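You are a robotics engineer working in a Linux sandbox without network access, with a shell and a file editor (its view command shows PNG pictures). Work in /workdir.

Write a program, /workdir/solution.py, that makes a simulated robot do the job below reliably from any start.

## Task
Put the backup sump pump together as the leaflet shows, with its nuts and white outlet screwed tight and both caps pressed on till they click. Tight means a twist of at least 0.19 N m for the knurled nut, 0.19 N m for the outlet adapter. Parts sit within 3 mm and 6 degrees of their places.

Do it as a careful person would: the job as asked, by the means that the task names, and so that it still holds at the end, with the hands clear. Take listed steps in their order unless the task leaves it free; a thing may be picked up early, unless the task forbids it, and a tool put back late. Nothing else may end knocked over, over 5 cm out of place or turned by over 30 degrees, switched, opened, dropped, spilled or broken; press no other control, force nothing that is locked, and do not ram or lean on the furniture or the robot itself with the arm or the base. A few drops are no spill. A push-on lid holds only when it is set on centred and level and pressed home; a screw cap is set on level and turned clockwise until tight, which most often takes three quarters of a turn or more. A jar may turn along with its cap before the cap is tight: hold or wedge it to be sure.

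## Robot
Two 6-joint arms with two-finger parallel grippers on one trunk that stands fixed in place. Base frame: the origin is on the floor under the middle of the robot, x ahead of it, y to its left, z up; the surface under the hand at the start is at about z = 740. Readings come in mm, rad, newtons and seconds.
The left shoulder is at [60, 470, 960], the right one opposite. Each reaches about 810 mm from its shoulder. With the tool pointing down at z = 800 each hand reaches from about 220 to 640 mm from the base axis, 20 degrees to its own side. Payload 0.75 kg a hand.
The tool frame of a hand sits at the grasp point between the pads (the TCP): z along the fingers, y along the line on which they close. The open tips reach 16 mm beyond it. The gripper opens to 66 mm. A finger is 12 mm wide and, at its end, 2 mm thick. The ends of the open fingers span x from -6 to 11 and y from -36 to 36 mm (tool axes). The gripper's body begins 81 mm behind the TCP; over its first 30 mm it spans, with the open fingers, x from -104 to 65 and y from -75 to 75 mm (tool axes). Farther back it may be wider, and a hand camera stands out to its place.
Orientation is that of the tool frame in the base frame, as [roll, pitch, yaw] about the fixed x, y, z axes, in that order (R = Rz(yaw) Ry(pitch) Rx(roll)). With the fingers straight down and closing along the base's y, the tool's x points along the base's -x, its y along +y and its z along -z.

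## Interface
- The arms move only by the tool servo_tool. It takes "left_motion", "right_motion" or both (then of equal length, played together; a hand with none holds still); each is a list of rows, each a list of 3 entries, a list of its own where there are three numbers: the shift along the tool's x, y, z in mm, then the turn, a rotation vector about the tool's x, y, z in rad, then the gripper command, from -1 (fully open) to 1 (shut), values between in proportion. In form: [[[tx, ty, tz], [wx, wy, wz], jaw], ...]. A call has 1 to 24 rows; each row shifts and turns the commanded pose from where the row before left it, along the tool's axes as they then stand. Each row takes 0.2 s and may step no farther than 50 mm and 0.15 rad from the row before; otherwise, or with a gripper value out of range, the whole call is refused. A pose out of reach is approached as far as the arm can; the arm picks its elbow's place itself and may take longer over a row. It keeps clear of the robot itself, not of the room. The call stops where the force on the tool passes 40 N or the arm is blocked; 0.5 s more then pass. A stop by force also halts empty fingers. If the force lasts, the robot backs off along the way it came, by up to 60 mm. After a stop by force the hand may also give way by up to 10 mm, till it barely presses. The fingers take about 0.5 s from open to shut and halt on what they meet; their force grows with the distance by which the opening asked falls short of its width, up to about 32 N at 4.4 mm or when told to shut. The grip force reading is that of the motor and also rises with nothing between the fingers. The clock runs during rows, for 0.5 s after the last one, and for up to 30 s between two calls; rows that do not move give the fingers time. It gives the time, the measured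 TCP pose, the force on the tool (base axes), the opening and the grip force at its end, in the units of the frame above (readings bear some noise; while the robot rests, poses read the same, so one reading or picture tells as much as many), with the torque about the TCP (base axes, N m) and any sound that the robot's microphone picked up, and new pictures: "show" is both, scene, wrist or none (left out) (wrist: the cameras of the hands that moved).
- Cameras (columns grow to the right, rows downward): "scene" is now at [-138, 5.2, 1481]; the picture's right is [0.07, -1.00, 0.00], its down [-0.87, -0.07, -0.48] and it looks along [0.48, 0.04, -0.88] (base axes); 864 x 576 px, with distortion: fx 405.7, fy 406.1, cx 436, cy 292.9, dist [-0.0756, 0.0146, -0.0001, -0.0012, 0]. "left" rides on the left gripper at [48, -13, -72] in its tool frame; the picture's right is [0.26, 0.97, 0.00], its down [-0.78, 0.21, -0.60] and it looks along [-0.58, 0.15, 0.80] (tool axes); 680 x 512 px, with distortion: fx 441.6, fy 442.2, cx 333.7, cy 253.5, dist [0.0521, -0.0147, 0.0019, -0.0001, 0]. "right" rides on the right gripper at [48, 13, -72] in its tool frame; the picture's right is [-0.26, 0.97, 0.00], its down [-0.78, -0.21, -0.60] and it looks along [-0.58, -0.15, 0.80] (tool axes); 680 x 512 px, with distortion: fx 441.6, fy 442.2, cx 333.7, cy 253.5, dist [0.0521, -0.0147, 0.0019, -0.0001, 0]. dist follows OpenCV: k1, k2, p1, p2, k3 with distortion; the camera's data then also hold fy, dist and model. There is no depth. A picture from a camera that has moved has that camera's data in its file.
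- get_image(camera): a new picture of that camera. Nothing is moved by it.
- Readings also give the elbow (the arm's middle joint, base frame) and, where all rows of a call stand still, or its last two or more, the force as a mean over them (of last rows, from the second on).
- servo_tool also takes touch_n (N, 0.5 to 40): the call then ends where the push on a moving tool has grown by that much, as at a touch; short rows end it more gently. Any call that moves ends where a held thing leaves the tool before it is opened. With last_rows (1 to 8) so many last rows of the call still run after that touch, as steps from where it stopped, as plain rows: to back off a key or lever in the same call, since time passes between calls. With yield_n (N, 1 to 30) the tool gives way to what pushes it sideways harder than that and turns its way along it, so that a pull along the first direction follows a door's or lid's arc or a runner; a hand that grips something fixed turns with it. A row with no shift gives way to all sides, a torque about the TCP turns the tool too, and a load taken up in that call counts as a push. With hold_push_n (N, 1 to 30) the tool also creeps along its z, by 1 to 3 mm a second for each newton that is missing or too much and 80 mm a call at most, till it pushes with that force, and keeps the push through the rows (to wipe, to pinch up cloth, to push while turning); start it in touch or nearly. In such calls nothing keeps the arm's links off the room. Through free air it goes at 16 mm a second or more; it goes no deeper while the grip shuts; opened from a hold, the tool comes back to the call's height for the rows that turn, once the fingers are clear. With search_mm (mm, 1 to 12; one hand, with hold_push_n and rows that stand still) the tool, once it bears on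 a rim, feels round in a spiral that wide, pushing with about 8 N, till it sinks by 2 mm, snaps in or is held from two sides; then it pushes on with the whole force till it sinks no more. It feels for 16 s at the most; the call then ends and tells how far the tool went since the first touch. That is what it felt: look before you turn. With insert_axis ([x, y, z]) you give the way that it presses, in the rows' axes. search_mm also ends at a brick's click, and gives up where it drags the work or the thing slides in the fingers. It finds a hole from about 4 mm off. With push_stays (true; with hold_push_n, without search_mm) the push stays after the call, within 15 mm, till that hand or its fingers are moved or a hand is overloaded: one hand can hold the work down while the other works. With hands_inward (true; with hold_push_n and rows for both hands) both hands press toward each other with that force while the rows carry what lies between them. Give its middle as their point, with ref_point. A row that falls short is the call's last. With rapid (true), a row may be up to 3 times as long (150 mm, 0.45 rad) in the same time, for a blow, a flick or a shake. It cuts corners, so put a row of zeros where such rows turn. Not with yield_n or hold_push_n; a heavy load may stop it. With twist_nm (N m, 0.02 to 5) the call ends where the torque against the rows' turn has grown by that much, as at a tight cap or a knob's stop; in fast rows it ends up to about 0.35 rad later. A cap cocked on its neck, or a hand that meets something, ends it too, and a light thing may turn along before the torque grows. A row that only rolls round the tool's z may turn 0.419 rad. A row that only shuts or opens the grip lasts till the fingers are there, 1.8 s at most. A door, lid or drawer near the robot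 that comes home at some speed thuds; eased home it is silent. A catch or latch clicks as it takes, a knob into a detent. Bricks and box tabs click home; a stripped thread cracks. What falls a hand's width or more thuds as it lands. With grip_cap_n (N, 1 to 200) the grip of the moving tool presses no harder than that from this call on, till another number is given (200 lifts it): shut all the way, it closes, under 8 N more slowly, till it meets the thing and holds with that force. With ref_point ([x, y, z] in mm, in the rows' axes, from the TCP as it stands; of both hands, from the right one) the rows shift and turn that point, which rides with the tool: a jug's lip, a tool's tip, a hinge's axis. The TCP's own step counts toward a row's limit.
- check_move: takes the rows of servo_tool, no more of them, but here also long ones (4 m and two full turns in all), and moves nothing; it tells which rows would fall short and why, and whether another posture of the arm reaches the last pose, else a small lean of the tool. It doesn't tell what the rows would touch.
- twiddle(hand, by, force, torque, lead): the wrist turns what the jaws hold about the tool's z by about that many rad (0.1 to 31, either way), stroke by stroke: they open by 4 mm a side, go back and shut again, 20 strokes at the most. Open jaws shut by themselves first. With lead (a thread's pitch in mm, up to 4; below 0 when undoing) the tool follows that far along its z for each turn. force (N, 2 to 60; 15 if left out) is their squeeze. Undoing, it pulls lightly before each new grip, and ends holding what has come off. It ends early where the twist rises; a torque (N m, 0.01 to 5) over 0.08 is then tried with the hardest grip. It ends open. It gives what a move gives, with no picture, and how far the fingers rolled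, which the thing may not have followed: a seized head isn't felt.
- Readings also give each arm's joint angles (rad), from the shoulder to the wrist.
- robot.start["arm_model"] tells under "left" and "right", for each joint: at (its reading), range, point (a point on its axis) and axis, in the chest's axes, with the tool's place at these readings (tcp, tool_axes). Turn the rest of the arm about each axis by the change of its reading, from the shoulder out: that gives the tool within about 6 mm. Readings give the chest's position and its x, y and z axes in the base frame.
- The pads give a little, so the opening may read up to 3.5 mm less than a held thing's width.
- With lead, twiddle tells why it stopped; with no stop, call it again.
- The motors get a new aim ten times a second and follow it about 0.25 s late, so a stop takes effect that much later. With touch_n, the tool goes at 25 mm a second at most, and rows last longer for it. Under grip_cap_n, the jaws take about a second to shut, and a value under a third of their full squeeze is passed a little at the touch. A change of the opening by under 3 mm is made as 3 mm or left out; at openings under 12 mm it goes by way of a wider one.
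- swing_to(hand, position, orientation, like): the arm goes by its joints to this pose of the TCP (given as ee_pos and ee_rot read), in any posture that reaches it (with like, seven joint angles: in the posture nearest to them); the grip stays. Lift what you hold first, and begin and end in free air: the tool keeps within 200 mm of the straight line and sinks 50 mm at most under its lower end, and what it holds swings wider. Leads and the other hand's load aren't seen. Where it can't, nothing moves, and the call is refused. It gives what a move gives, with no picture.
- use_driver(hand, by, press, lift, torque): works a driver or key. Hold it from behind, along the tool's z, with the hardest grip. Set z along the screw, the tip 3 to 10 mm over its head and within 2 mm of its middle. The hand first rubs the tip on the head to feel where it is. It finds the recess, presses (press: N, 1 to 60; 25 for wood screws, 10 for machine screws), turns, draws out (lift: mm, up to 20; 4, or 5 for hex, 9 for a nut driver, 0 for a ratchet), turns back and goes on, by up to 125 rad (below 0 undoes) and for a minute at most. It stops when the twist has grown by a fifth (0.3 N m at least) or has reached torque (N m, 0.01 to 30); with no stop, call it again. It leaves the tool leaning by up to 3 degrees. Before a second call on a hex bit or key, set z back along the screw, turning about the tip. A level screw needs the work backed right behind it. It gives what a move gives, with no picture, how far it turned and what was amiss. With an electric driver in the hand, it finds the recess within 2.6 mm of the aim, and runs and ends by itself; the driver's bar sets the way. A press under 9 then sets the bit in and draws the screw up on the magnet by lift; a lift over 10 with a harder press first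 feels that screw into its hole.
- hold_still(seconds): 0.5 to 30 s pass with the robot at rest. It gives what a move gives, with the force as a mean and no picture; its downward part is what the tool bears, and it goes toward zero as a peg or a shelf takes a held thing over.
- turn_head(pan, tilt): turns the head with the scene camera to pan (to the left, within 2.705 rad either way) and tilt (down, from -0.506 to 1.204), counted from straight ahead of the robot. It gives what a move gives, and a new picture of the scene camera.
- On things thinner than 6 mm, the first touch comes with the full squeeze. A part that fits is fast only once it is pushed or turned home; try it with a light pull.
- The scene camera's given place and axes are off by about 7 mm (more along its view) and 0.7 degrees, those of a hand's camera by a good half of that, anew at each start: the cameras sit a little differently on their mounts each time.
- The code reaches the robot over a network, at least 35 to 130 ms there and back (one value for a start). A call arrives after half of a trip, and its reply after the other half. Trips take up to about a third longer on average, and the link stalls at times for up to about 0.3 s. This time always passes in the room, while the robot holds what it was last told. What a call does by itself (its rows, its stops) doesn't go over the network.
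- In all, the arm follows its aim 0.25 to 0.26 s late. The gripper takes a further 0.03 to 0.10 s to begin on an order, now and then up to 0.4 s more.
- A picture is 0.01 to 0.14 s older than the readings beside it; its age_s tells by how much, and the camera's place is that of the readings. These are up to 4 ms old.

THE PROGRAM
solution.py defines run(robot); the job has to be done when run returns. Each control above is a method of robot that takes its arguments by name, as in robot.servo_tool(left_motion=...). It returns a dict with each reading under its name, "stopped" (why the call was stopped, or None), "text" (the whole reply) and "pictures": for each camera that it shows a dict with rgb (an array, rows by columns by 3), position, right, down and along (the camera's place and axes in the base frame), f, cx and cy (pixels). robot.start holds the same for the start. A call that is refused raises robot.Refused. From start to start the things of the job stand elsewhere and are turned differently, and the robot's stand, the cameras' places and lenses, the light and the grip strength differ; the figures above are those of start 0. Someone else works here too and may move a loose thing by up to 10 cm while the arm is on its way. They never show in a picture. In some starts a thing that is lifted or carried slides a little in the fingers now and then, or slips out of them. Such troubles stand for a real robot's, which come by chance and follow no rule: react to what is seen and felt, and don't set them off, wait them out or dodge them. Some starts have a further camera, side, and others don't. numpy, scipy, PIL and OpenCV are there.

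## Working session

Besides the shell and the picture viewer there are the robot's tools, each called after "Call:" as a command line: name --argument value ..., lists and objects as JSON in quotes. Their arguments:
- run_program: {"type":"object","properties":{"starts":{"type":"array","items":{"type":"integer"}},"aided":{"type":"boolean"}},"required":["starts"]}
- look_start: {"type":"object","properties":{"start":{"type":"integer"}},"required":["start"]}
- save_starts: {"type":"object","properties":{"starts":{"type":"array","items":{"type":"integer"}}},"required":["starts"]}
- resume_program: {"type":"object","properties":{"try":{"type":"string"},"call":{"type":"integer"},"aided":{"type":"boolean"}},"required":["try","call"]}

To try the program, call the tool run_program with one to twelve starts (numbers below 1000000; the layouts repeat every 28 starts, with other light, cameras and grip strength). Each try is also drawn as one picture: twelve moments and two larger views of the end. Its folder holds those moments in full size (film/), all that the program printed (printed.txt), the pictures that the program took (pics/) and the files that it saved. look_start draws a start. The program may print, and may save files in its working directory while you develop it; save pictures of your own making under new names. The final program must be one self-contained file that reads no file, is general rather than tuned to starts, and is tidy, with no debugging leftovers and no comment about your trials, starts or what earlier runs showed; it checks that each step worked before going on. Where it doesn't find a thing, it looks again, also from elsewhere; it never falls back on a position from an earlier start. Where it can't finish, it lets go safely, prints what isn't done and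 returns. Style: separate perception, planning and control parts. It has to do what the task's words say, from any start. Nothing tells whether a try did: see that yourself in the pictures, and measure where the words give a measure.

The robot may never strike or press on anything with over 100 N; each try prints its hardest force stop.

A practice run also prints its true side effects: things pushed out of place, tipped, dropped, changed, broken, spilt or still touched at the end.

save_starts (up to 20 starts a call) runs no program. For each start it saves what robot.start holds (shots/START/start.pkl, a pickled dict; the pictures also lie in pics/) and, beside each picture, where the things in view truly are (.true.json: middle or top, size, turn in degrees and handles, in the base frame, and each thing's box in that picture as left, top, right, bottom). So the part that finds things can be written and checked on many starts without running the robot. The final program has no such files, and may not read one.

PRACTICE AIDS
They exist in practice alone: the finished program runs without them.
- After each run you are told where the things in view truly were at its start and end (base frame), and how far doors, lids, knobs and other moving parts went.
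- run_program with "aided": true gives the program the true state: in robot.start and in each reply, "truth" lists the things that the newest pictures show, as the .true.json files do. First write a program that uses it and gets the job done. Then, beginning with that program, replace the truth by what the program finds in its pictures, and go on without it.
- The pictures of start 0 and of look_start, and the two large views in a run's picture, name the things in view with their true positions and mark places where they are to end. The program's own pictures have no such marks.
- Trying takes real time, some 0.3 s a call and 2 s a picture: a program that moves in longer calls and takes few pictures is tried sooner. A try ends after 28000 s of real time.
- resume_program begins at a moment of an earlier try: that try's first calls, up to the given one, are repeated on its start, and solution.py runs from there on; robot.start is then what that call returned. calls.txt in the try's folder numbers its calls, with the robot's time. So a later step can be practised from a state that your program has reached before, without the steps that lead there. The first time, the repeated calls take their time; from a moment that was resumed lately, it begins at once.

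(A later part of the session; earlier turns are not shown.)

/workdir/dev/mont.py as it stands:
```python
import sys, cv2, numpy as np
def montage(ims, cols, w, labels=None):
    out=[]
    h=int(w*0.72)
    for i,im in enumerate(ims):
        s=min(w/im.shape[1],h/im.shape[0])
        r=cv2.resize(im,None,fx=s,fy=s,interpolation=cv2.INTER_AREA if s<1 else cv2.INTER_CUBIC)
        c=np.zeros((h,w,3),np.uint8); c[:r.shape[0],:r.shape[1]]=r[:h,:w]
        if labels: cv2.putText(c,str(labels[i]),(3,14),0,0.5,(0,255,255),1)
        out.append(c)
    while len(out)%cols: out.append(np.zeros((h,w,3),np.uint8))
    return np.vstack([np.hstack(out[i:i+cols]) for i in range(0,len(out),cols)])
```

```bash
cd /workdir/dev; cat src/45_bench*; cat src/60_control*
```

```text
# ======================================================================================
# Perception: finding things and the free bench top
# ======================================================================================

# The material by which a part is found, and two circles (radius, height) between which it shows.
BADGES = {
    'housing': ('dark', (68, 8), (68, 44)), 'impeller': ('yellow', (33, 3), (20, 7)), 'ring': ('red', (49, 2), (49, 5)),
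    'motor': ('green', (50, 5), (24, 55)), 'nut': ('steel', (10, 17), (6, 17)), 'poppet': ('blue', (9, 10), (3, 34)),
    'adapter': ('white', (22, 6), (19, 44)), 'riser': ('grey', (13, 8), (13, 72)), 'rod': ('brass', (1, 25), (1, 128)),
    'bumper': ('dark', (8, 3), (8, 13)), 'float': ('orange', (19, 8), (19, 44)), 'cap': ('dark', (20, 4), (19, 18)),
    'stop': ('red', (7, 3), (7, 17)), 'lying nut': ('steel', (6, 6), (6, 15)), 'lying shaft': ('steel', (1, 6), (1, 70)),
    'upturned nut': ('steel', (10, 4), (6, 0)),
}


def circle(radius, height, count=8):
    return radius * heading(np.arange(count) * 2 * np.pi / count) + (0, 0, height)


def unexplained(world, hand, picture):
    """Map of the pixels that show neither the fingers nor a known thing."""
    taken = np.zeros(picture.free.shape, np.uint8)
    for shape, pose in world.scene(hand):
        picture.mark(taken, carry(pose, shape.hull), 2)
    return picture.free & (taken == 0)


def likely_poses(world, hand, picture, thing, rest, level, possible):
    """For a few of the possible places on a level, the poses of a part resting there that have its colour with bench top round it."""
    material, low, high = BADGES.get('lying ' * lies(rest) + 'upturned ' * upturned(rest) + thing.name) or BADGES[thing.name]
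    outer, hollow, camera = thing.shape.solids[0, 3], thing.name == 'ring', world.arms[hand].camera()
    body, around = carry(rest, np.vstack([circle(*ring) for ring in np.linspace(low, high, 3)])), circle(1.15 * outer + 7, 0, 12)
    yaws = np.zeros(1)
    if lies(rest):
        around[:, X] *= (0.6 * thing.shape.height + 7) / (1.15 * outer + 7)
        yaws = np.linspace(0, 2 * np.pi, 2 * int(max(12, thing.shape.height / 3)), endpoint=False)
    colour = picture.likeness(MATERIALS.index(material)) * unexplained(world, hand, picture)
    pixels = picture.grid(3 if outer < 15 else 5).reshape(-1, 2)
    pixels = pixels[picture.at(cv2.blur(colour, (161, 161) if hollow else (13, 13)), pixels) > (0.02 if hollow else 0.2)]
    middles = world.on_plane(hand, picture.rays(pixels), level + body[:, Z].mean())
    middles = middles[possible(middles) & (norm(middles - camera[:3, 3]) < 750)]
    sites = shift(middles)[:, None] @ turn(Z, yaws) @ shift(-body.mean(0))

    def mean(layer, points):
        return np.array([picture.at(layer, picture.project(carry(inverse(camera) @ column, points))).mean(1)
                         for column in sites.swapaxes(0, 1)]).T

    score = mean(colour, body) * (1 - mean(colour, around)) * np.minimum(1, mean(picture.likeness(0), around) / 0.35)
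    groups = []
    while len(groups) < 3 and score.size and score.max() > (0.25 if thing.upset else 0.4):
        near = norm(middles - middles[score.max(1).argmax()]) < outer + 15 + lies(rest) * thing.shape.height / 2
        best = score * near[:, None]
        good = np.flatnonzero(best.max(0) > 0.5 * best.max())
        groups.append(sites[best.argmax(0)[good], good] @ rest)
        score[near] = 0
    return groups


def likely_yaws(picture, shape, pose):
    """Turns about its axis that bring a shape's side bodies onto their colours, best first."""
    sides = [face for face in shape.faces if norm(face[:2]) > 30 and face[2] == face[4] and face[5] > face[3]]
    points = np.vstack([circle(0.7 * r, (z0 + z1) / 2) + (x, y, 0) for x, y, r, z0, _, z1, _ in sides])
    weights = np.repeat([face[2] for face in sides], 8)
    yaws = np.radians(np.arange(0, 360, 2.0))
    score = picture.at(picture.likeness(shape.materials[0]), picture.project(carry(pose @ turn(Z, yaws), points))) @ weights
    score = ndimage.gaussian_filter1d(score, 1.5, mode='wrap')
    peaks = np.flatnonzero(score == ndimage.maximum_filter1d(score, 41, mode='wrap'))
    return yaws[peaks[np.argsort(-score[peaks])][:2]]


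def turn_motor_by_pins(world, hand, picture, motor):
    """Of the three turns that fit the motor's lugs, adopt the one that has its pins where the picture shows them."""
    poses = inverse(world.arms[hand].camera()) @ motor.pose @ turn(Z, np.radians([0, 120, 240]))
    pixels = picture.project(carry(poses, np.vstack([circle(1.5, 72) + (x, y, 0) for x, y in PINS])))
    brass = 1 - picture.at(picture.likeness(MATERIALS.index('dark')), pixels).mean(1)
    if picture.at(picture.free, pixels).all() and brass.max() > max(0.6, brass[0] + 0.2):
        world.spin(motor, turn(Z, np.radians(120 * brass.argmax())))


def adopt(world, hand, picture, thing, poses, covariance, reach):
    """Try a thing at each of these poses and keep the one that the picture bears out best, if any."""
    trials = []
    for pose in poses:
        for _ in range(3):
            world.put(thing, pose, covariance(pose))
            fit, cover = world.measure(hand, picture, thing, reach) or (None, None)
            if not fit or cover.score < 0.5 or cover.on_bench < 0.3 or fit.quality < 0.35:
                break
            note('      ?', thing.name, pose[:3, 3], 't%d y%d' % (np.degrees(tilt_of(pose)), np.degrees(bearing(pose[:3, 2]))), 'q%.2f c%.2f s%.0f n%d sh%.2f b%.2f' % (fit.quality, cover.score, fit.surprise, fit.count, cover.share, cover.on_bench))
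            if fit.quality > (0.62 if thing.upset else 0.7) and fit.surprise < 25 and cover.share > (0.55 if fit.count > 150 else 0.8):
                trials.append((fit.quality + cover.score - 0.03 * thing.fallen, pose, fit))
                break
            found = thing.at_rest(world.arms[hand].camera() @ fit.pose)
            pose = lift(pose[2, 3] - found[2, 3]) @ found
    if not trials:
        world.lose(thing)
        return False
    _, pose, fit = max(trials, key=lambda trial: trial[0])
    world.put(thing, pose, covariance(pose))
    world.absorb(hand, thing, fit)
    return True


def find_on_bench(world, bench, hand, picture, thing, near=None):
    """Look for a part that stands on the bench or, if it is upset, lies there. The ring may lie on its rest or half off it."""
    level, up, tilt = {'ring': (TABLE + 9, 5.0, 0.15), 'rod': (TABLE + 4, 1.0, 0.015)}.get(thing.name, (TABLE, 0.3, 0.003))
    camera = world.arms[hand].camera()

    def possible(places):
        far_from_decoys = (norm(places[:, None, :2] - np.reshape(thing.decoys, (-1, 3))[:, :2]) > 25).all(1)
        close = near is None or norm(places - near) < 25 + thing.shape.height / 2
        return far_from_decoys & close & (not thing.upset or bench.at(bench.margin, places) > 6)

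    groups = likely_poses(world, hand, picture, thing, np.eye(4), level, possible) if thing.name in BADGES else []
    if not thing.shape.round:
        groups = [pose @ turn(Z, likely_yaws(picture, thing.shape, inverse(camera) @ pose)) for pose, in groups]
    if thing.upset:
        groups += [poses for rest in thing.rests[1:] for poses in likely_poses(world, hand, picture, thing, rest, TABLE, possible)]
        groups = [[pose for poses in groups for pose in poses]]

    def covariance(pose):
        return spread_of(80, 0.4, 0.01, 0.3) if lies(pose) else spread_of(80, up, tilt, 0.01 if thing.shape.round else 0.3)

    return any(adopt(world, hand, picture, thing, poses, covariance,
                     4 + 0.1 * thing.shape.radius * picture.lens[0, 0] / norm(poses[0][:3, 3] - camera[:3, 3]))
               for poses in groups if len(poses))


def find_rack(world, hand, picture):
    """Look round the rod for the rack that it stands in. The shaft, which is hard to see, stands at the other end."""
    rack, shaft, foot = world['rack'], world['shaft'], np.r_[world['rod'].place[:2], TABLE]
    poses = shift(foot) @ turn(Z, np.radians(np.arange(0, 360, 2.0))) @ shift((-IN_RACK['rod'][0], 0, 0))
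    top = np.array([(x, y, 22) for x in range(-40, 81, 10) for y in (-15, 15)], float)
    brightness = [picture.at(picture.tone[..., 0], picture.project(carry(inverse(world.arms[hand].camera()) @ poses, points)))
                  for points in (top, top * (1, 1.7, 1))]
    score = (np.clip(brightness[0] - brightness[1], 0, 0.3).mean(1)
             + 0.2 * np.exp(-((brightness[0] - picture.bench[0] - 0.3) / 0.15) ** 2).mean(1))
    if adopt(world, hand, picture, rack, poses[[score.argmax()]], lambda pose: spread_of(10, 0.3, 0.003, 0.1), 6) and not shaft.known:
        world.put(shaft, rack.pose @ shift(IN_RACK['shaft']), spread_of(0.6, 0.6, 0.015, 0.01), rack)
        shaft.haunt = (rack, IN_RACK['shaft'])


def find_in_haunt(world, hand, picture, thing):
    """Look for a part in the seat that it was last taken from or brought to."""
    carrier, place = thing.haunt
    for height in (0, 8, 16) if carrier.known else ():
        world.put(thing, carrier.pose @ shift(place) @ lift(height), spread_of(0.8, 4.0, 0.03, 0.02), carrier)
        if world.track(hand, picture, thing, 0.72, 1.0):
            return True
    world.lose(thing)
    return False


def find_missing(world, bench, hand, picture, least=0.0):
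    """Look for the things of at least this radius that have no known place, large ones first. Returns those found."""
    missing, failed = [thing for thing in world.things if thing.local is None and thing.shape.radius > least], {'rack'}
    for thing in sorted(missing, key=lambda thing: -thing.shape.radius):
        if thing.haunt and find_in_haunt(world, hand, picture, thing):
            continue
        if thing.name not in failed and not find_on_bench(world, bench, hand, picture, thing):
            failed.add(thing.name)
    if world['rod'].known and not world['rack'].known:
        find_rack(world, hand, picture)
    return [thing for thing in missing if thing.known]


def well_shown(picture, placed):
    """Whether a small part at each of these points of the camera's frame would show whole and large enough."""
    if 'inner' not in picture.maps:
        picture.maps['inner'] = cv2.erode(picture.free.astype(np.uint8), np.ones((41, 41))) > 0
    return (placed[..., 2] > 100) & (norm(placed) < 520) & picture.at(picture.maps['inner'], picture.project(placed))


class Bench:
    """A map of the bench top from above. Whatever lies behind or beside the top that was seen is taken as a wall."""
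    CELL, LOW, HIGH = 6.0, np.array([150.0, -780.0]), np.array([930.0, 840.0])

    def __init__(self):
        cells = np.stack(np.meshgrid(*map(np.arange, self.LOW, self.HIGH, [self.CELL] * 2), indexing='ij'), -1)
        self.points = np.concatenate([cells, np.full(cells.shape[:2] + (1,), TABLE)], -1)
        self.views, self.votes, self.searched, self.margin, self.bare = np.zeros((5, *cells.shape[:2]))
        self.rest = None
        self.room = np.full(cells.shape[:2], 1e3)

    def add(self, world, hand, picture):
        placed = carry(inverse(world.arms[hand].camera()), self.points)
        pixels = picture.project(placed)
        shown = (placed[..., 2] > 50) & (norm(placed) < 800) & picture.at(unexplained(world, hand, picture), pixels)
        tone = picture.at(picture.tone, pixels) - picture.bench
        self.views += shown
        self.votes += shown & (norm(tone[..., 1:]) < 0.06) & (np.abs(tone[..., 0] + 0.15) < 0.65)
        self.searched += well_shown(picture, placed)

    def update(self, world):
        top = ndimage.binary_opening(self.votes > 0.4 * self.views)
        if self.rest is None and world['ring'].known:
            self.rest = world['ring'].place
        self.bare = ndimage.distance_transform_edt(ndimage.binary_closing(top)) * self.CELL
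        if self.rest is not None:
            self.bare = np.minimum(self.bare, norm(self.points - self.rest) - 85)
        for thing in world.known():
            top |= norm(self.points - thing.place) < thing.shape.radius + 35
        top = ndimage.binary_closing(top, iterations=4)
        regions = ndimage.label(top)[0]
        top = ndimage.binary_fill_holes(regions == np.bincount(regions[top], minlength=1).argmax())
        open_ahead = np.maximum.accumulate(top[::-1])[::-1] & (np.maximum.accumulate(top, 0) <= top)
        walls = ndimage.binary_opening(~top & ~open_ahead, iterations=2)
        self.top, self.tall = top, walls  # dev
        self.margin = ndimage.distance_transform_edt(top) * self.CELL
        self.room = (ndimage.distance_transform_edt(~walls) - ndimage.distance_transform_edt(walls)) * self.CELL

    def at(self, layer, points):
        index = np.clip(np.rint((points[..., :2] - self.LOW) / self.CELL), 0, np.array(layer.shape) - 1).astype(int)
        return layer[index[..., 0], index[..., 1]]

    def interest(self, near=None):
        """How much each cell is worth a look: on or just past the known top, seldom seen, and near a lost thing's place."""
        beyond = ndimage.distance_transform_edt((self.margin == 0)) * self.CELL
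        worth = np.where(self.margin > 0, 1, (self.views == 0) * (beyond < 120)) * 0.3 ** self.searched
        return worth if near is None else worth * (0.02 + np.exp(-(norm(self.points - near) / 130) ** 4))


# ======================================================================================
# Control: the arms
# ======================================================================================

class Setback(Exception):
    """A step did not go as planned. The place, if one is given, has to be looked at anew."""

    def __init__(self, message, place=None):
        super().__init__(message)
        self.place = place


class DeadEnd(Exception):
    """The job can't go on."""


class Drive:
    """Aims an arm's soft joints past their sag and their friction, and learns both as it goes."""
    STIFFNESS = np.array([43, 265, 227, 10.4, 37, 10.4])
    SAG, SAG_PER_TORQUE = np.radians([(0, 0.05, 0.5, 0, 0, 0), (0, 0.135, 0, 0.5, 0.3, 0)])
    SAG_PER_BURDEN = np.radians([0, 0.2, 0.24, 0.45, 0.15, 0])
    SLACK, SLACK_PER_TORQUE = np.radians([(0.11, 0.2, 0.39, 0.13, 0.19, 0.15), (0, 0.075, 0, 0, 0, 0)])
    # For each joint, the spread of its sag and of its slack: at first, and what a long move adds.
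    DOUBT, DRIFT = np.radians([[(0.1, 0.05), (0.5, 0.15), (0.5, 0.12), (0.1, 0.08), (0.2, 0.06), (0.15, 0.06)],
                               [(0.05, 0.02), (0.1, 0.06), (0.12, 0.08), (0.08, 0.06), (0.1, 0.02), (0.08, 0.02)]])
    JITTER = np.radians([0.13, 0.18, 0.26, 0.2, 0.24, 0.22])

    def __init__(self):
        self.aim, self.told, self.adrift, self.stop, self.opening = None, None, True, '', OPEN
        self.way, self.idle, self.load, self.unloaded = np.ones(6), np.zeros(6), 0.0, None
        self.learnt, self.covariance = np.zeros((6, 2)), np.eye(2) * self.DOUBT[:, None] ** 2

    def lag(self, joints, way):
        """How far the joints rest from their aim after they have moved this way."""
        torques, burden = gravity_torques(joints), load_torques(joints, self.load)
        sag = self.SAG + self.SAG_PER_TORQUE * torques + self.SAG_PER_BURDEN * burden + self.learnt[:, 0]
        return sag - way * (self.SLACK + self.SLACK_PER_TORQUE * np.abs(torques + burden) + self.learnt[:, 1])

    def at_ease(self, joints):
        """The aim at which the joints stay where they are and push on nothing."""
        return joints - (self.lag(joints, 1) + self.lag(joints, -1)) / 2

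    def urged(self):
        """The way that each joint is pushed. One that has stood for a while is left at ease, where it doesn't creep."""
        return self.way * (self.idle < 3)

    def aims_for(self, start, path):
        ways, turning_point = [], start
        for joints in path:
            moves = np.abs(joints - turning_point) > np.radians(0.07)
            self.way = np.where(moves, np.sign(joints - turning_point), self.way)
            turning_point, self.idle = np.where(moves, joints, turning_point), np.where(moves, 0, self.idle + 1)
            ways.append(self.urged())
        return path - self.lag(path, np.array(ways))

    def bias_for(self, joints, force):
        """How far past their rest the joints are to be aimed for the fingertips to push with a force."""
        return force @ tip_motion(joints)[:3] / 1000 / self.STIFFNESS

    def bear(self, load):
        """Take up or give up a load in kg, after which the sag has to be learnt anew."""
        if load != self.load:
            self.unloaded = self.unloaded if self.load else self.learnt
            self.load, self.learnt = load, self.unloaded
            self.covariance += np.eye(2) * (self.DOUBT[:, None] / 2) ** 2

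    def learn(self, start, joints):
        """A Kalman step on the sag and the slack, by where a free move has left the joints."""
        self.covariance += np.eye(2) * self.DRIFT[:, None] ** 2 * np.minimum(1, np.abs(joints - start) / 0.17)[:, None, None]
        surprise = np.clip(joints - self.aim - self.lag(joints, self.urged()), -0.02, 0.02)
        telling = ((joints - start) * self.way > np.radians(0.1)) | (surprise * self.urged() < 0) | (np.abs(joints - start) > 0.1)
        effect = np.stack([np.ones(6), -self.way], -1)
        link = np.einsum('jab,jb->ja', self.covariance, effect)
        gain = link * (telling / ((link * effect).sum(1) + self.JITTER ** 2))[:, None]
        self.learnt = self.learnt + gain * surprise[:, None]
        self.covariance -= gain[:, :, None] * link[:, None]

    def row(self, pose=None):
        """A row of the servo tool that leads to a pose, rounded as the robot rounds it so that the next row makes up for that."""
        step = np.zeros(6) if pose is None else to_twist(inverse(self.told) @ pose)
        step = np.r_[step[:3].round(1), step[3:].round(4)]
        self.told = self.told @ from_twist(step)
        return [step[:3].tolist(), step[3:].tolist(), float(np.clip(1 - 2 * self.opening / OPEN, -1, 1))]

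    def rows_to(self, aims, pace):
        """Rows of the servo tool through these aims, with more put in where a step would be too long."""
        rows = []
        for aim in aims:
            for count in itertools.count(1):
                poses = link_frames(np.linspace(self.aim, aim, count + 1))[6]
                steps = np.array([to_twist(step) for step in inverse(poses[:-1]) @ poses[1:]])
                if norm(steps[:, :3]).max() < (10 if self.load else 49 * pace) and norm(steps[:, 3:]).max() < 0.147 * pace:
                    break
            rows += map(self.row, poses[1:])
            self.aim = aim
        return rows


class Rig:
    """The robot. Every reply goes into the world's estimate."""

    def __init__(self, robot, world):
        self.robot, self.world = robot, world
        self.drives = {hand: Drive() for hand in SIDE}
        self.clicks = 0
        self.read(robot.start)

    def read(self, reply):
        self.reply = reply
        self.clicks += bool(re.search('heard:.*(snap|click)', reply['text']))
        hear(reply)  # dev
        for hand in SIDE:
            tool = shift(np.array(reply[hand + '_ee_pos']) - SHOULDER[hand])
            tool[:3, :3] = Rotation.from_euler('xyz', reply[hand + '_ee_rot']).as_matrix()
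            self.world.moved(hand, joints_for(tool), reply[hand + '_gripper_width'])

    def anchor(self, hand):
        """Make the robot's aim a known one, where the arm now is."""
        drive, joints = self.drives[hand], self.world.arms[hand].joints
        drive.aim, drive.adrift = drive.at_ease(joints), False
        tool = shift(SHOULDER[hand]) @ link_frames(drive.aim)[6]
        try:
            self.read(self.robot.swing_to(hand=hand, position=tool[:3, 3].tolist(), like=list(self.reply[hand + '_joint angles']),
                                          orientation=Rotation.from_matrix(tool[:3, :3]).as_euler('xyz').tolist()))
            note('  anchor', self.reply['stopped'], np.degrees(self.world.arms[hand].joints - joints), 'F', self.reply[hand + '_ft_force'], 'M', self.reply[hand + '_moment'])
        except self.robot.Refused:
            note('REFUSED')
            drive.aim = joints
        drive.told = link_frames(drive.aim)[6]

    def play(self, hand, aims=(), opening=None, still=0, show=False, **options):
        """Set the fingers to an opening, if one is given, and send the hand through the aims. False if it was stopped."""
        drive, rows = self.drives[hand], []
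        if opening is not None:
            drive.opening = opening
            rows.append(drive.row())
        rows += drive.rows_to(aims, 3 if options.get('rapid') else 1) + [drive.row()] * still
        for first in range(0, len(rows), 24):
            shown = {'show': 'wrist'} if show and first + 24 >= len(rows) else {}
            try:
                self.read(self.robot.servo_tool(**{hand + '_motion': rows[first:first + 24]}, **shown, **options))
            except self.robot.Refused as refusal:
                self.anchor(hand)
                raise Setback(f'a move was refused ({refusal})')
            if self.reply['stopped'] or 'short' in self.reply['text'] or 'out of reach' in self.reply['text']:
                note('  stop', (self.reply['stopped'] or '')[:110] or self.reply['text'].split('\n')[-3:], 'F', self.reply[hand + '_ft_force'], 'M', self.reply[hand + '_moment'])
                drive.stop = self.reply['stopped'] or ''
                self.anchor(hand)
                drive.adrift = True
                return False
        return True

    def stopped_by_friction(self, hand):
        """Whether the last stop was one by force of an arm so straight that its joints' friction reads as a large force."""
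        return 'force' in self.drives[hand].stop and self.world.arms[hand].joints[2] < ELBOW_STRAIGHT + 0.8

    def follow(self, hand, path, free=True, **options):
        """Lead the joints along a path of readings. Only a free move tells about the sag and the friction."""
        drive, arm = self.drives[hand], self.world.arms[hand]
        start = arm.joints
        record = dict(hand=hand, start=arm.joints, aim0=drive.aim, way0=drive.way, path=path, learnt=drive.learnt.copy(), load=drive.load, free=free, still=options.get('still', 0), rapid=options.get('rapid'))  # dev
        done = self.play(hand, drive.aims_for(start, path), **options)
        drive_log(dict(record, done=done, aim=drive.aim, way=drive.way, end=arm.joints, reply={k: v for k, v in self.reply.items() if k.startswith(hand) or k == 'clock'}))  # dev
        if done and free:
            drive.learn(start, arm.joints)
        return done

    def glide(self, hand, tool, step=12.0, **options):
        """Move the tool straight to a pose, or as near as it reaches, by this many mm a row."""
        arm = self.world.arms[hand]
        return self.follow(hand, arm.readings_for(between(arm.tool(), within_reach(arm, tool), step))[0], **options)

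    def ease(self, hand, **options):
        """Stop pushing."""
        drive = self.drives[hand]
        self.play(hand, np.linspace(drive.aim, drive.at_ease(self.world.arms[hand].joints), 4)[1:], **options)

    def picture(self, hand):
        """The picture of the last reply, or a new one."""
        data = self.reply.get('pictures', {}).pop(hand, None) or self.robot.get_image(camera=hand)['pictures'][hand]
        return Picture(data)
```

```bash
cd /workdir/dev; cat y1.py; W=170 ./lg 054_start1011 | grep -v '? ' | awk '/===== rod/{p=1} p' | grep -v '^ *\(housing\|motor\|nut\|adapter\|riser\|rack\|impeller\|ring\|cap\|stop\|float\|poppet\) q' | head -130
```

```text
def run(robot):
    robot=guard(robot,idle=400,total=4200)
    w,extra=begin(robot);steps=w.steps()
    first=extra.get('i',0)
    try:
        for i in range(first,len(steps)):
            s=steps[i];w.persist(*s);checkpoint(w,s[0].__name__+' '+(SEATS[s[1]].name if s[1:] else ''),i=i+1)
    except DeadEnd as e: note('GIVEN UP',e);print('given up',e)
    w.withdraw()
    note('== end')
1099.5 [real 1270] ===== rod
1099.5 leg rod right hand 12.86 goal [ 0. inf] lean 45.0
1110.7     pic 175 right seen rod rack bumper | miss
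1112.5     pic 176 right seen rod rack bumper | miss
1112.5   settle [-0.7  0.9 -1.2]
1116.3     pic 177 right seen rod rack | miss
1116.3   settle [-0.2  1.1 -0. ]
1117.5   shut rod 6.9 33.0
1119.3     pic 178 right seen rod rack | miss
1119.3   in hand [-0.4 -0.2 -0.3  0.   0.  -0.2]
1119.3   meeting 4.5 (array([372.2,  -4.1, 936.5]), 10.575908902121526, 10.000000000000014)
1126.3     pic 179 right seen rod housing nut motor | miss
1134.9     pic 180 left seen rod adapter nut riser housing motor | miss
1136.7   REGAINED rod
1136.7     pic 181 left seen adapter nut riser housing motor | miss
1136.7   settle [-1.7  1.7  5.7]
1139.5   settle [-0.5  0.1  0.2]
1141.5     pic 182 left seen rod adapter nut riser housing motor | miss
1141.5   settle [-0.2  0.3  0.1]
1142.9   shut rod 6.9 33.3
1154.0     pic 183 left seen adapter rack nut housing riser rod motor | miss
1154.0   in hand [-1.7  0.1  0.4  0.5  0.2  0.2]
1159.0     pic 184 left seen rod housing nut motor | miss
1160.9     pic 185 left seen nut nut housing rod motor | miss
1160.9   at [ 0.6  0.3 35.4] tilt 0.11 [0. 0.]
1162.6     pic 186 left seen rod housing nut motor | miss
1162.6   at [ 0.5  0.3 26.1] tilt 0.09 [0. 0.]
1162.6   settle [ 0.2 -0.6  1.1]
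1164.6     pic 187 left seen rod housing nut motor | miss
1164.6   lowered [ 0.7  0.4 12.6] tilt 0.08 [0.5, -0.1, 2.6]
1164.6    TRUE pump housing in housing [-0.  0.  0.] foot [740.0, 824.0] tilt 0 yaw -94.0
1164.6    TRUE float rod in housing [-115.3   -0.5   33.5] foot [774.0, 909.0] tilt 1 yaw -94.0
1166.4     pic 188 left seen rod housing nut motor | miss
1166.4   lowered [3.  4.2 9.3] tilt 0.09 [2.2, -1.1, 13.8]
1166.4    TRUE pump housing in housing [-0.  0.  0.] foot [740.0, 824.0] tilt 0 yaw -94.0
1166.4    TRUE float rod in housing [-112.5    3.7   30.5] foot [770.0, 905.0] tilt 1 yaw -92.0
1168.0   press 4.0 F [0.0, -1.1, 9.6] tip [423.8 200.1 865.6] w 6.9 clicks 0
1169.3   press 8.0 F [-4.2, 1.4, 12.1] tip [422.6 201.3 865.1] w 6.9 clicks 0
1170.5   press 12.0 F [-1.3, 0.8, 15.9] tip [421.6 202.  864.6] w 6.9 clicks 0
1171.7     pic 189 left seen rod housing nut motor | miss
1171.7   pressed 12 [2.4 4.6 8.7]
1173.3   press 4.0 F [0.1, -0.6, 8.6] tip [421.5 201.8 864.5] w 6.9 clicks 0
1174.5   press 8.0 F [3.3, -3.0, 13.4] tip [421.6 202.1 864.5] w 6.9 clicks 0
1175.7   press 12.0 F [-0.1, -0.3, 16.2] tip [420.2 203.2 864.2] w 6.9 clicks 0
1176.8   press 16.0 F [0.0, -0.4, 17.1] tip [417.3 205.2 860. ] w 6.9 clicks 0
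1178.1   press 20.0 F [-0.7, -0.2, 16.7] tip [413.6 208.2 853.2] w 7.0 clicks 0
1179.3     pic 190 left seen rod housing nut motor | miss
1179.3   pressed 20 [ 0.7 -1.2 -3.4]
1182.3   REGAINED rod
1182.3     pic 191 left seen housing nut motor | miss
1182.3   rests [-4.1 -1.5  0. ] tilt 16.88
1182.3    TRUE pump housing in housing [-0.  0.  0.] foot [740.0, 824.0] tilt 0 yaw -94.0
1182.3 SETBACK the rod is not on its seat
1184.6 search [] left 79.2 [ 331.7  108.7 1041.8]
1190.2     pic 192 left seen adapter nut nut nut housing motor | miss rod1
1190.2 search [] left 28.42 [ 270.8  284.7 1025.5]
1199.0 lost rod
1199.0     pic 193 left seen rod adapter rack nut nut float nut riser housing stop motor | miss
1205.4     pic 194 left seen rod | miss
1205.4   inspected rod (array([344.2, 239.3, 746. ]), 90.55699313747036, -19.436095014384396)
1205.4 [real 1398] ===== rod
1205.4 leg rod left bench 18.04 goal [ 0. inf] lean 85.0
1212.5   REGAINED rod
1212.5     pic 195 left seen housing | miss
1214.4     pic 196 left seen rod housing | miss
1214.4   settle [1.9 0.2 0.3]
1216.0     pic 197 left seen rod housing | miss
1216.0   settle [ 1.1 -0.7  0.2]
1217.2   shut rod 4.1 32.8
1219.0   REGAINED rod
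1219.0     pic 198 left seen housing | miss
1219.0   in hand [ 1.4  2.3 -3.7  0.   0.1 -3.2]
1226.7   REGAINED rod
1226.7     pic 199 left seen housing | miss
1230.9     pic 200 left seen rod housing | miss
1230.9 leg rod right hand 11.24 goal [ 0. inf] lean 85.0
1253.8     pic 201 right seen rod housing | miss
1255.6     pic 202 right seen rod housing | miss
1255.6   settle [-0.7 -0.4 -0.1]
1257.3   REGAINED rod
1257.3     pic 203 right seen | miss
1257.3   settle [ 1.  20.9  2.5]
1258.6   settle [-0.6  4.   2.3]
1259.3   settle [-0.7  2.6  2.3]
1261.1   shut rod 6.9 32.6
1262.8     pic 204 right seen rod housing | miss
1262.8   in hand [ 1.1 -0.1  0.6 -0.1  2.4 -0. ]
1262.8   meeting 2.46 (array([381.2, -19.7, 919.2]), 28.16735013110304, 0.0)
1272.6     pic 205 right seen adapter nut housing rod motor | miss
1278.5   REGAINED rod
1278.5     pic 206 left seen adapter bumper housing riser rack | miss
1280.4   REGAINED rod
1280.4     pic 207 left seen adapter bumper float housing riser rack | miss
1280.4   settle [-2.4  4.1 11.8]
1283.0   settle [ 0.   0.4 -0.9]
1285.0     pic 208 left seen adapter rack bumper float housing riser rod | miss
1285.0   settle [-0.5  1.2  0.1]
1286.3   shut rod 7.3 33.2
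1297.4     pic 209 left seen adapter rack bumper float housing riser rod | miss
1297.4   in hand [-1.9 -0.7  1.6 -0.8  1.6 -0.7]
1303.2     pic 210 left seen rod housing nut motor | miss
1305.2     pic 211 left seen rod housing nut motor | miss
1305.2   at [ 1.8  0.7 35.8] tilt 0.36 [0. 0.]
1306.9     pic 212 left seen rod housing nut motor | miss
1306.9   at [ 0.7 -0.8 26.2] tilt 0.22 [0. 0.]
1306.9   settle [-0.8 -0.6  1.2]
1308.1   settle [-0.9 -0.7  0.1]
1308.9   settle [-0.   0.2 -1. ]
1310.3     pic 213 left seen rod housing nut motor | miss
1310.3   lowered [-1.2 -1.8 11.6] tilt 1.1 [0.2, 0.2, 1.4]
1310.3    TRUE pump housing in housing [-0.  0.  0.] foot [740.0, 824.0] tilt 0 yaw -94.0
1310.3    TRUE float rod in housing [-116.3   -0.5   33.5] foot [773.0, 909.0] tilt 177 yaw 45.0
1312.2     pic 214 left seen rod housing nut motor | miss
1312.2   lowered [ 0.7  0.6 -2.9] tilt 0.15 [1.5, -1.7, 3.1]
1312.2    TRUE pump housing in housing [-0.  0.  0.] foot [740.0, 824.0] tilt 0 yaw -94.0
1312.2    TRUE float rod in housing [-115.3    0.5   19.5] foot [759.0, 895.0] tilt 178 yaw 45.0
1315.0     pic 215 left seen rod housing nut motor | miss
1315.0   rests [ 0.1  0.1 -0.1] tilt 1.03
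1315.0    TRUE pump housing in housing [-0.  0.  0.] foot [740.0, 824.0] tilt 0 yaw -94.0
1315.0    TRUE float rod in housing [-113.2   12.7    6.5] foot [747.0, 882.0] tilt 166 yaw 44.0
1316.5 [real 1509] CHECKPOINT fit rod call 546 1316.5_2001_-3695
1316.5 [real 1509] ===== bumper
1316.5 leg bumper right bench 10.05 goal [1.8 inf] lean 0.0
1330.6     pic 216 right seen rack | miss bumper1
1330.6 SETBACK the bumper is not seen where it should be
1332.8 search [] left 76.93 [366.8 -88.9 904.2]
1347.9 lost bumper
1347.9     pic 217 left seen bumper | miss
1365.8     pic 218 right seen bumper | miss
1365.8   inspected bumper (array([ 391.1, -306.2,  747. ]), 0.012405194017898023, 150.68879598725056)
```

```bash
cd /workdir/dev; W=170 ./lg 054_start1016 | grep -v '? ' | awk '/===== bumper/{p=1} p' | grep -v '^ *\(housing\|motor\|nut\|adapter\|riser\|rack\|impeller\|ring\|cap\|stop\|poppet\) q' | head -110
```

```text
1442.3 [real 1685] ===== bumper
1442.3 leg bumper left goal 21.77 goal [1.7 inf] lean 41.0
1442.3 leg bumper left goal 21.77 goal [1.7 inf] lean 41.0
1442.3 leg bumper left goal 21.77 goal [1.7 inf] lean 41.0
1442.3 leg bumper left goal 21.77 goal [1.7 inf] lean 41.0
1451.1     pic 254 left seen rack bumper | miss
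1452.8     pic 255 left seen rack bumper | miss
1452.8   settle [ 2.1 -1.4  4.2]
1453.8   settle [ 1.1 -2.   2.5]
1455.3     pic 256 left seen bumper | miss
1455.3   settle [-0.6 -0.5  0.8]
1456.5   shut bumper 20.4 32.9
1458.4     pic 257 left seen rack bumper | miss
1458.4   in hand [ 0.7 -0.   0.4 -0.1 -0.2  0.2]
1468.4   REGAINED bumper
1468.4     pic 258 left seen housing adapter riser motor | miss
1472.1   REGAINED bumper
1472.1     pic 259 left seen housing nut adapter motor | miss
1472.1   at [  1.4   0.9 125.4] tilt 6.26 [0. 0.]
1473.9   REGAINED bumper
1473.9     pic 260 left seen housing riser adapter motor | miss
1473.9   at [ -1.4  -0.6 118.6] tilt 0.83 [0. 0.]
1473.9   settle [1.3 0.8 2.6]
1477.4   settle [-0.1  0.6  0.4]
1479.1     pic 261 left seen housing nut adapter motor | miss bumper1
1479.1 SETBACK the bumper is not seen where it should be
1484.0 search [] right 76.76 [345.9  66.9 951.3]
1502.0     pic 262 right seen adapter nut nut cap nut housing riser rod motor | miss bumper1
1502.0 search [] right 25.96 [328.7  31.1 937.5]
1506.7     pic 263 right seen adapter nut nut cap housing riser rod motor | miss bumper1
1506.7 [real 1764] ===== bumper
1527.4   REGAINED bumper
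1527.4     pic 264 left seen housing nut stop motor | miss
1529.8   REGAINED bumper
1529.8     pic 265 left seen housing nut motor | miss
1529.8   at [ -0.8   0.2 124.1] tilt 2.98 [0. 0.]
1532.6   REGAINED bumper
1532.6     pic 266 left seen housing nut motor | miss
1532.6   at [  6.4   0.3 114. ] tilt 21.72 [0. 0.]
1532.6   settle [-6.3 -1.3 -2. ]
1535.9   settle [ 0.7 -1.3  0.4]
1536.8   settle [ 0.4 -0.9 -0.1]
1539.3     pic 267 left seen housing nut bumper motor | miss
1539.3   lowered [ -2.5   1.8 111.9] tilt 6.19 [1.8, -0.5, 14.8]
1539.3    TRUE float rod in housing [-115.     0.1    7.5] foot [748.0, 883.0] tilt 1 yaw 101.0
1539.3    TRUE float bumper in housing [-114.     3.1  143. ] foot [882.0, 899.0] tilt 5 yaw 160.0
1541.0   REGAINED bumper
1541.0     pic 268 left seen housing nut motor | miss
1541.0   at [ -3.9  -3.4 121.1] tilt 4.14 [0. 0.]
1544.3   REGAINED bumper
1544.3     pic 269 left seen housing nut motor | miss
1544.3   at [ -5.4  -0.3 122. ] tilt 2.06 [0. 0.]
1544.3   settle [5.3 1.1 6. ]
1547.3   settle [-1.9  0.4  0.2]
1548.2   settle [-2.4  0.2 -0.8]
1550.7   REGAINED bumper
1550.7     pic 270 left seen housing nut motor | miss
1550.7   lowered [  0.8   1.3 109.5] tilt 1.6 [-6.1, 2.3, 13.3]
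1550.7    TRUE float rod in housing [-115.     0.1    8. ] foot [748.0, 883.0] tilt 0 yaw 100.0
1550.7    TRUE float bumper in housing [-111.2   -8.   143. ] foot [883.0, 897.0] tilt 1 yaw 160.0
1557.7   REGAINED bumper
1557.7     pic 271 left seen rod housing | miss
1557.7   lowered [-8.2  0.1 -9.8] tilt 26.4 [-3.7, -1.2, 3.9]
1557.7    TRUE float rod in housing [-117.     2.1    8.5] foot [748.0, 883.0] tilt 2 yaw 100.0
1557.7    TRUE float bumper in housing [-107.2  -13.    38. ] foot [769.0, 802.0] tilt 49 yaw 145.0
1562.4     pic 272 left seen rod housing motor | miss bumper1
1562.4 SETBACK the bumper is not seen where it should be
1564.9 search [] left 78.34 [265.3 219.8 947.1]
1578.5     pic 273 left seen nut bumper housing rod motor | miss
1578.5 search [] left 28.42 [343.1 449.  904.2]
1590.5     pic 274 left seen adapter ring nut nut float nut housing riser rod stop motor | miss bumper1
1590.5 [real 1887] ===== bumper
1592.4 [real 1888] CHECKPOINT fit bumper call 688 1592.4_4517_-3645
1592.4 [real 1888] ===== float
1592.4 leg float right bench 5.02 goal [ 0. inf] lean 0.0
1610.5     pic 275 right seen float rack | miss bumper1
1612.4     pic 276 right seen float rack | miss bumper1
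1612.4   settle [-1.2 -0.7 -0.3]
1614.6     pic 277 right seen float rack | miss bumper1
1614.6   settle [-1.1  0.  -0.7]
1616.4   shut float 46.5 32.7
1618.2     pic 278 right seen float rack | miss bumper1
1618.2   in hand [-0.8  0.  -1.  -0.   0.   0.1]
1623.5     pic 279 right seen float housing | miss bumper1
1628.5     pic 280 right seen float housing motor | miss bumper1
1628.5 leg float left goal 0.01 goal [ 0. inf] lean 0.0
1648.6     pic 281 left seen float rack stop | miss bumper1
1650.7     pic 282 left seen float stop | miss bumper1
1650.7   settle [-0.4  1.2 -4.2]
1652.7     pic 283 left seen float stop | miss bumper1
1652.7   settle [ 0.2 -0.  -1.8]
1654.5   shut float 46.8 33.1
1656.3     pic 284 left seen float housing stop | miss bumper1
1656.3   in hand [-0.   0.  -2.1  0.1  0.  -0.1]
1663.5     pic 285 left seen nut float housing rod motor | miss bumper1
1665.5     pic 286 left seen nut float housing rod motor | miss bumper1
1665.5   at [ -0.9  -0.2 112. ] tilt 0.21 [0. 0.]
1667.2     pic 287 left seen nut float housing rod motor | miss bumper1
1667.2   at [  0.2  -0.2 102.6] tilt 0.21 [0. 0.]
1667.2   settle [-0.2  0.2  0.6]
1669.3     pic 288 left seen float nut housing motor | miss bumper1
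1669.3   lowered [-0.7  0.5 89.6] tilt 0.25 [1.5, -0.1, 2.8]
1669.3    TRUE float rod in housing [-115.     0.1    8. ] foot [748.0, 883.0] tilt 0 yaw 100.0
1669.3    TRUE float in housing [-115.     1.1  133. ] foot [873.0, 924.0] tilt 0 yaw 40.0
1673.8     pic 289 left seen rod float housing | miss bumper1
1673.8   lowered [-0.4 -0.2 -3. ] tilt 0.31 [1.2, -0.3, 2.4]
1673.8    TRUE float rod in housing [-115.     0.1    8. ] foot [748.0, 883.0] tilt 0 yaw 100.0
1673.8    TRUE float in housing [-115.     0.1   41. ] foot [781.0, 831.0] tilt 0 yaw 40.0
1677.0   REGAINED float
1677.0     pic 290 left seen rod housing nut | miss bumper1
```

```bash
cd /workdir/dev; cat t16.py; cat ov.py | head -40; python ov.py 054_start1011 180-187 -w 480
```

```text
# calibrate a part's model: free fit (no height prior) against the housing in the saved pictures
from vis import *
import core,glob
exec(open('devlib.py').read().split('def dump_world')[1].split('def mark')[0].join(['def dump_world','']))
def load(run,n):
    d=sorted(glob.glob(f'/workdir/runs/{run}*'))[-1];hand,data,st,truth=pickle.load(open(f'{d}/ov/{n:03d}.pkl','rb'))
    if data['rgb'].ndim<3: data['rgb']=cv2.imdecode(data['rgb'],1)
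    W=World(['housing','rack']+[x.name for x in SEATS]);load_world(W,st);return W,hand,W.develop(hand,Picture(data)),truth
if __name__=='__main__':
  for r,h in ((12.3,17),(12.0,17),(11.8,17),(12.0,16.5)):
    SHAPES['nut']=lathe('mirror', (3, 0), (8, 0), (8, 3.9), (r, 3.9), (r, h), 'steel', (3, h), 'dark', (3, 0));o=[]
    for n in (1,4,8,12,16):
        W,hand,pic,T=load('022',n);nut=W.things[6];z=77.7-(n-1)*0.3
        W.put(nut,W['housing'].pose@shift((0,64,z)),spread_of(.3,4,.003,.01),W['housing']);W.observe(hand,pic);o.append(nut.local[:3,3]-(0,64,z))
    print(r,h,*o)
"""python ov.py run n1 n2 ... [-w width] : montage of overlay pictures to view/a.png"""
import sys,glob,cv2
from mont import montage
a=sys.argv[1:];w=None;cols=None
if '-w' in a: i=a.index('-w');w=int(a[i+1]);del a[i:i+2]
d=sorted(glob.glob(f'/workdir/runs/{a[0]}*'))[-1];ns=[]
for x in a[1:]:
    if '-' in x: p,q=x.split('-');ns+=range(int(p),int(q)+1)
    else: ns.append(int(x))
ims=[cv2.imread(f'{d}/ov/{n:03d}.jpg') for n in ns];ims=[i for i in ims if i is not None]
cols=1 if len(ims)==1 else 2 if len(ims)<=4 else 3 if len(ims)<=9 else 4
cv2.imwrite('/workdir/view/a.png',montage(ims,cols,w or (680 if cols<3 else 520 if cols==3 else 400)))
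```

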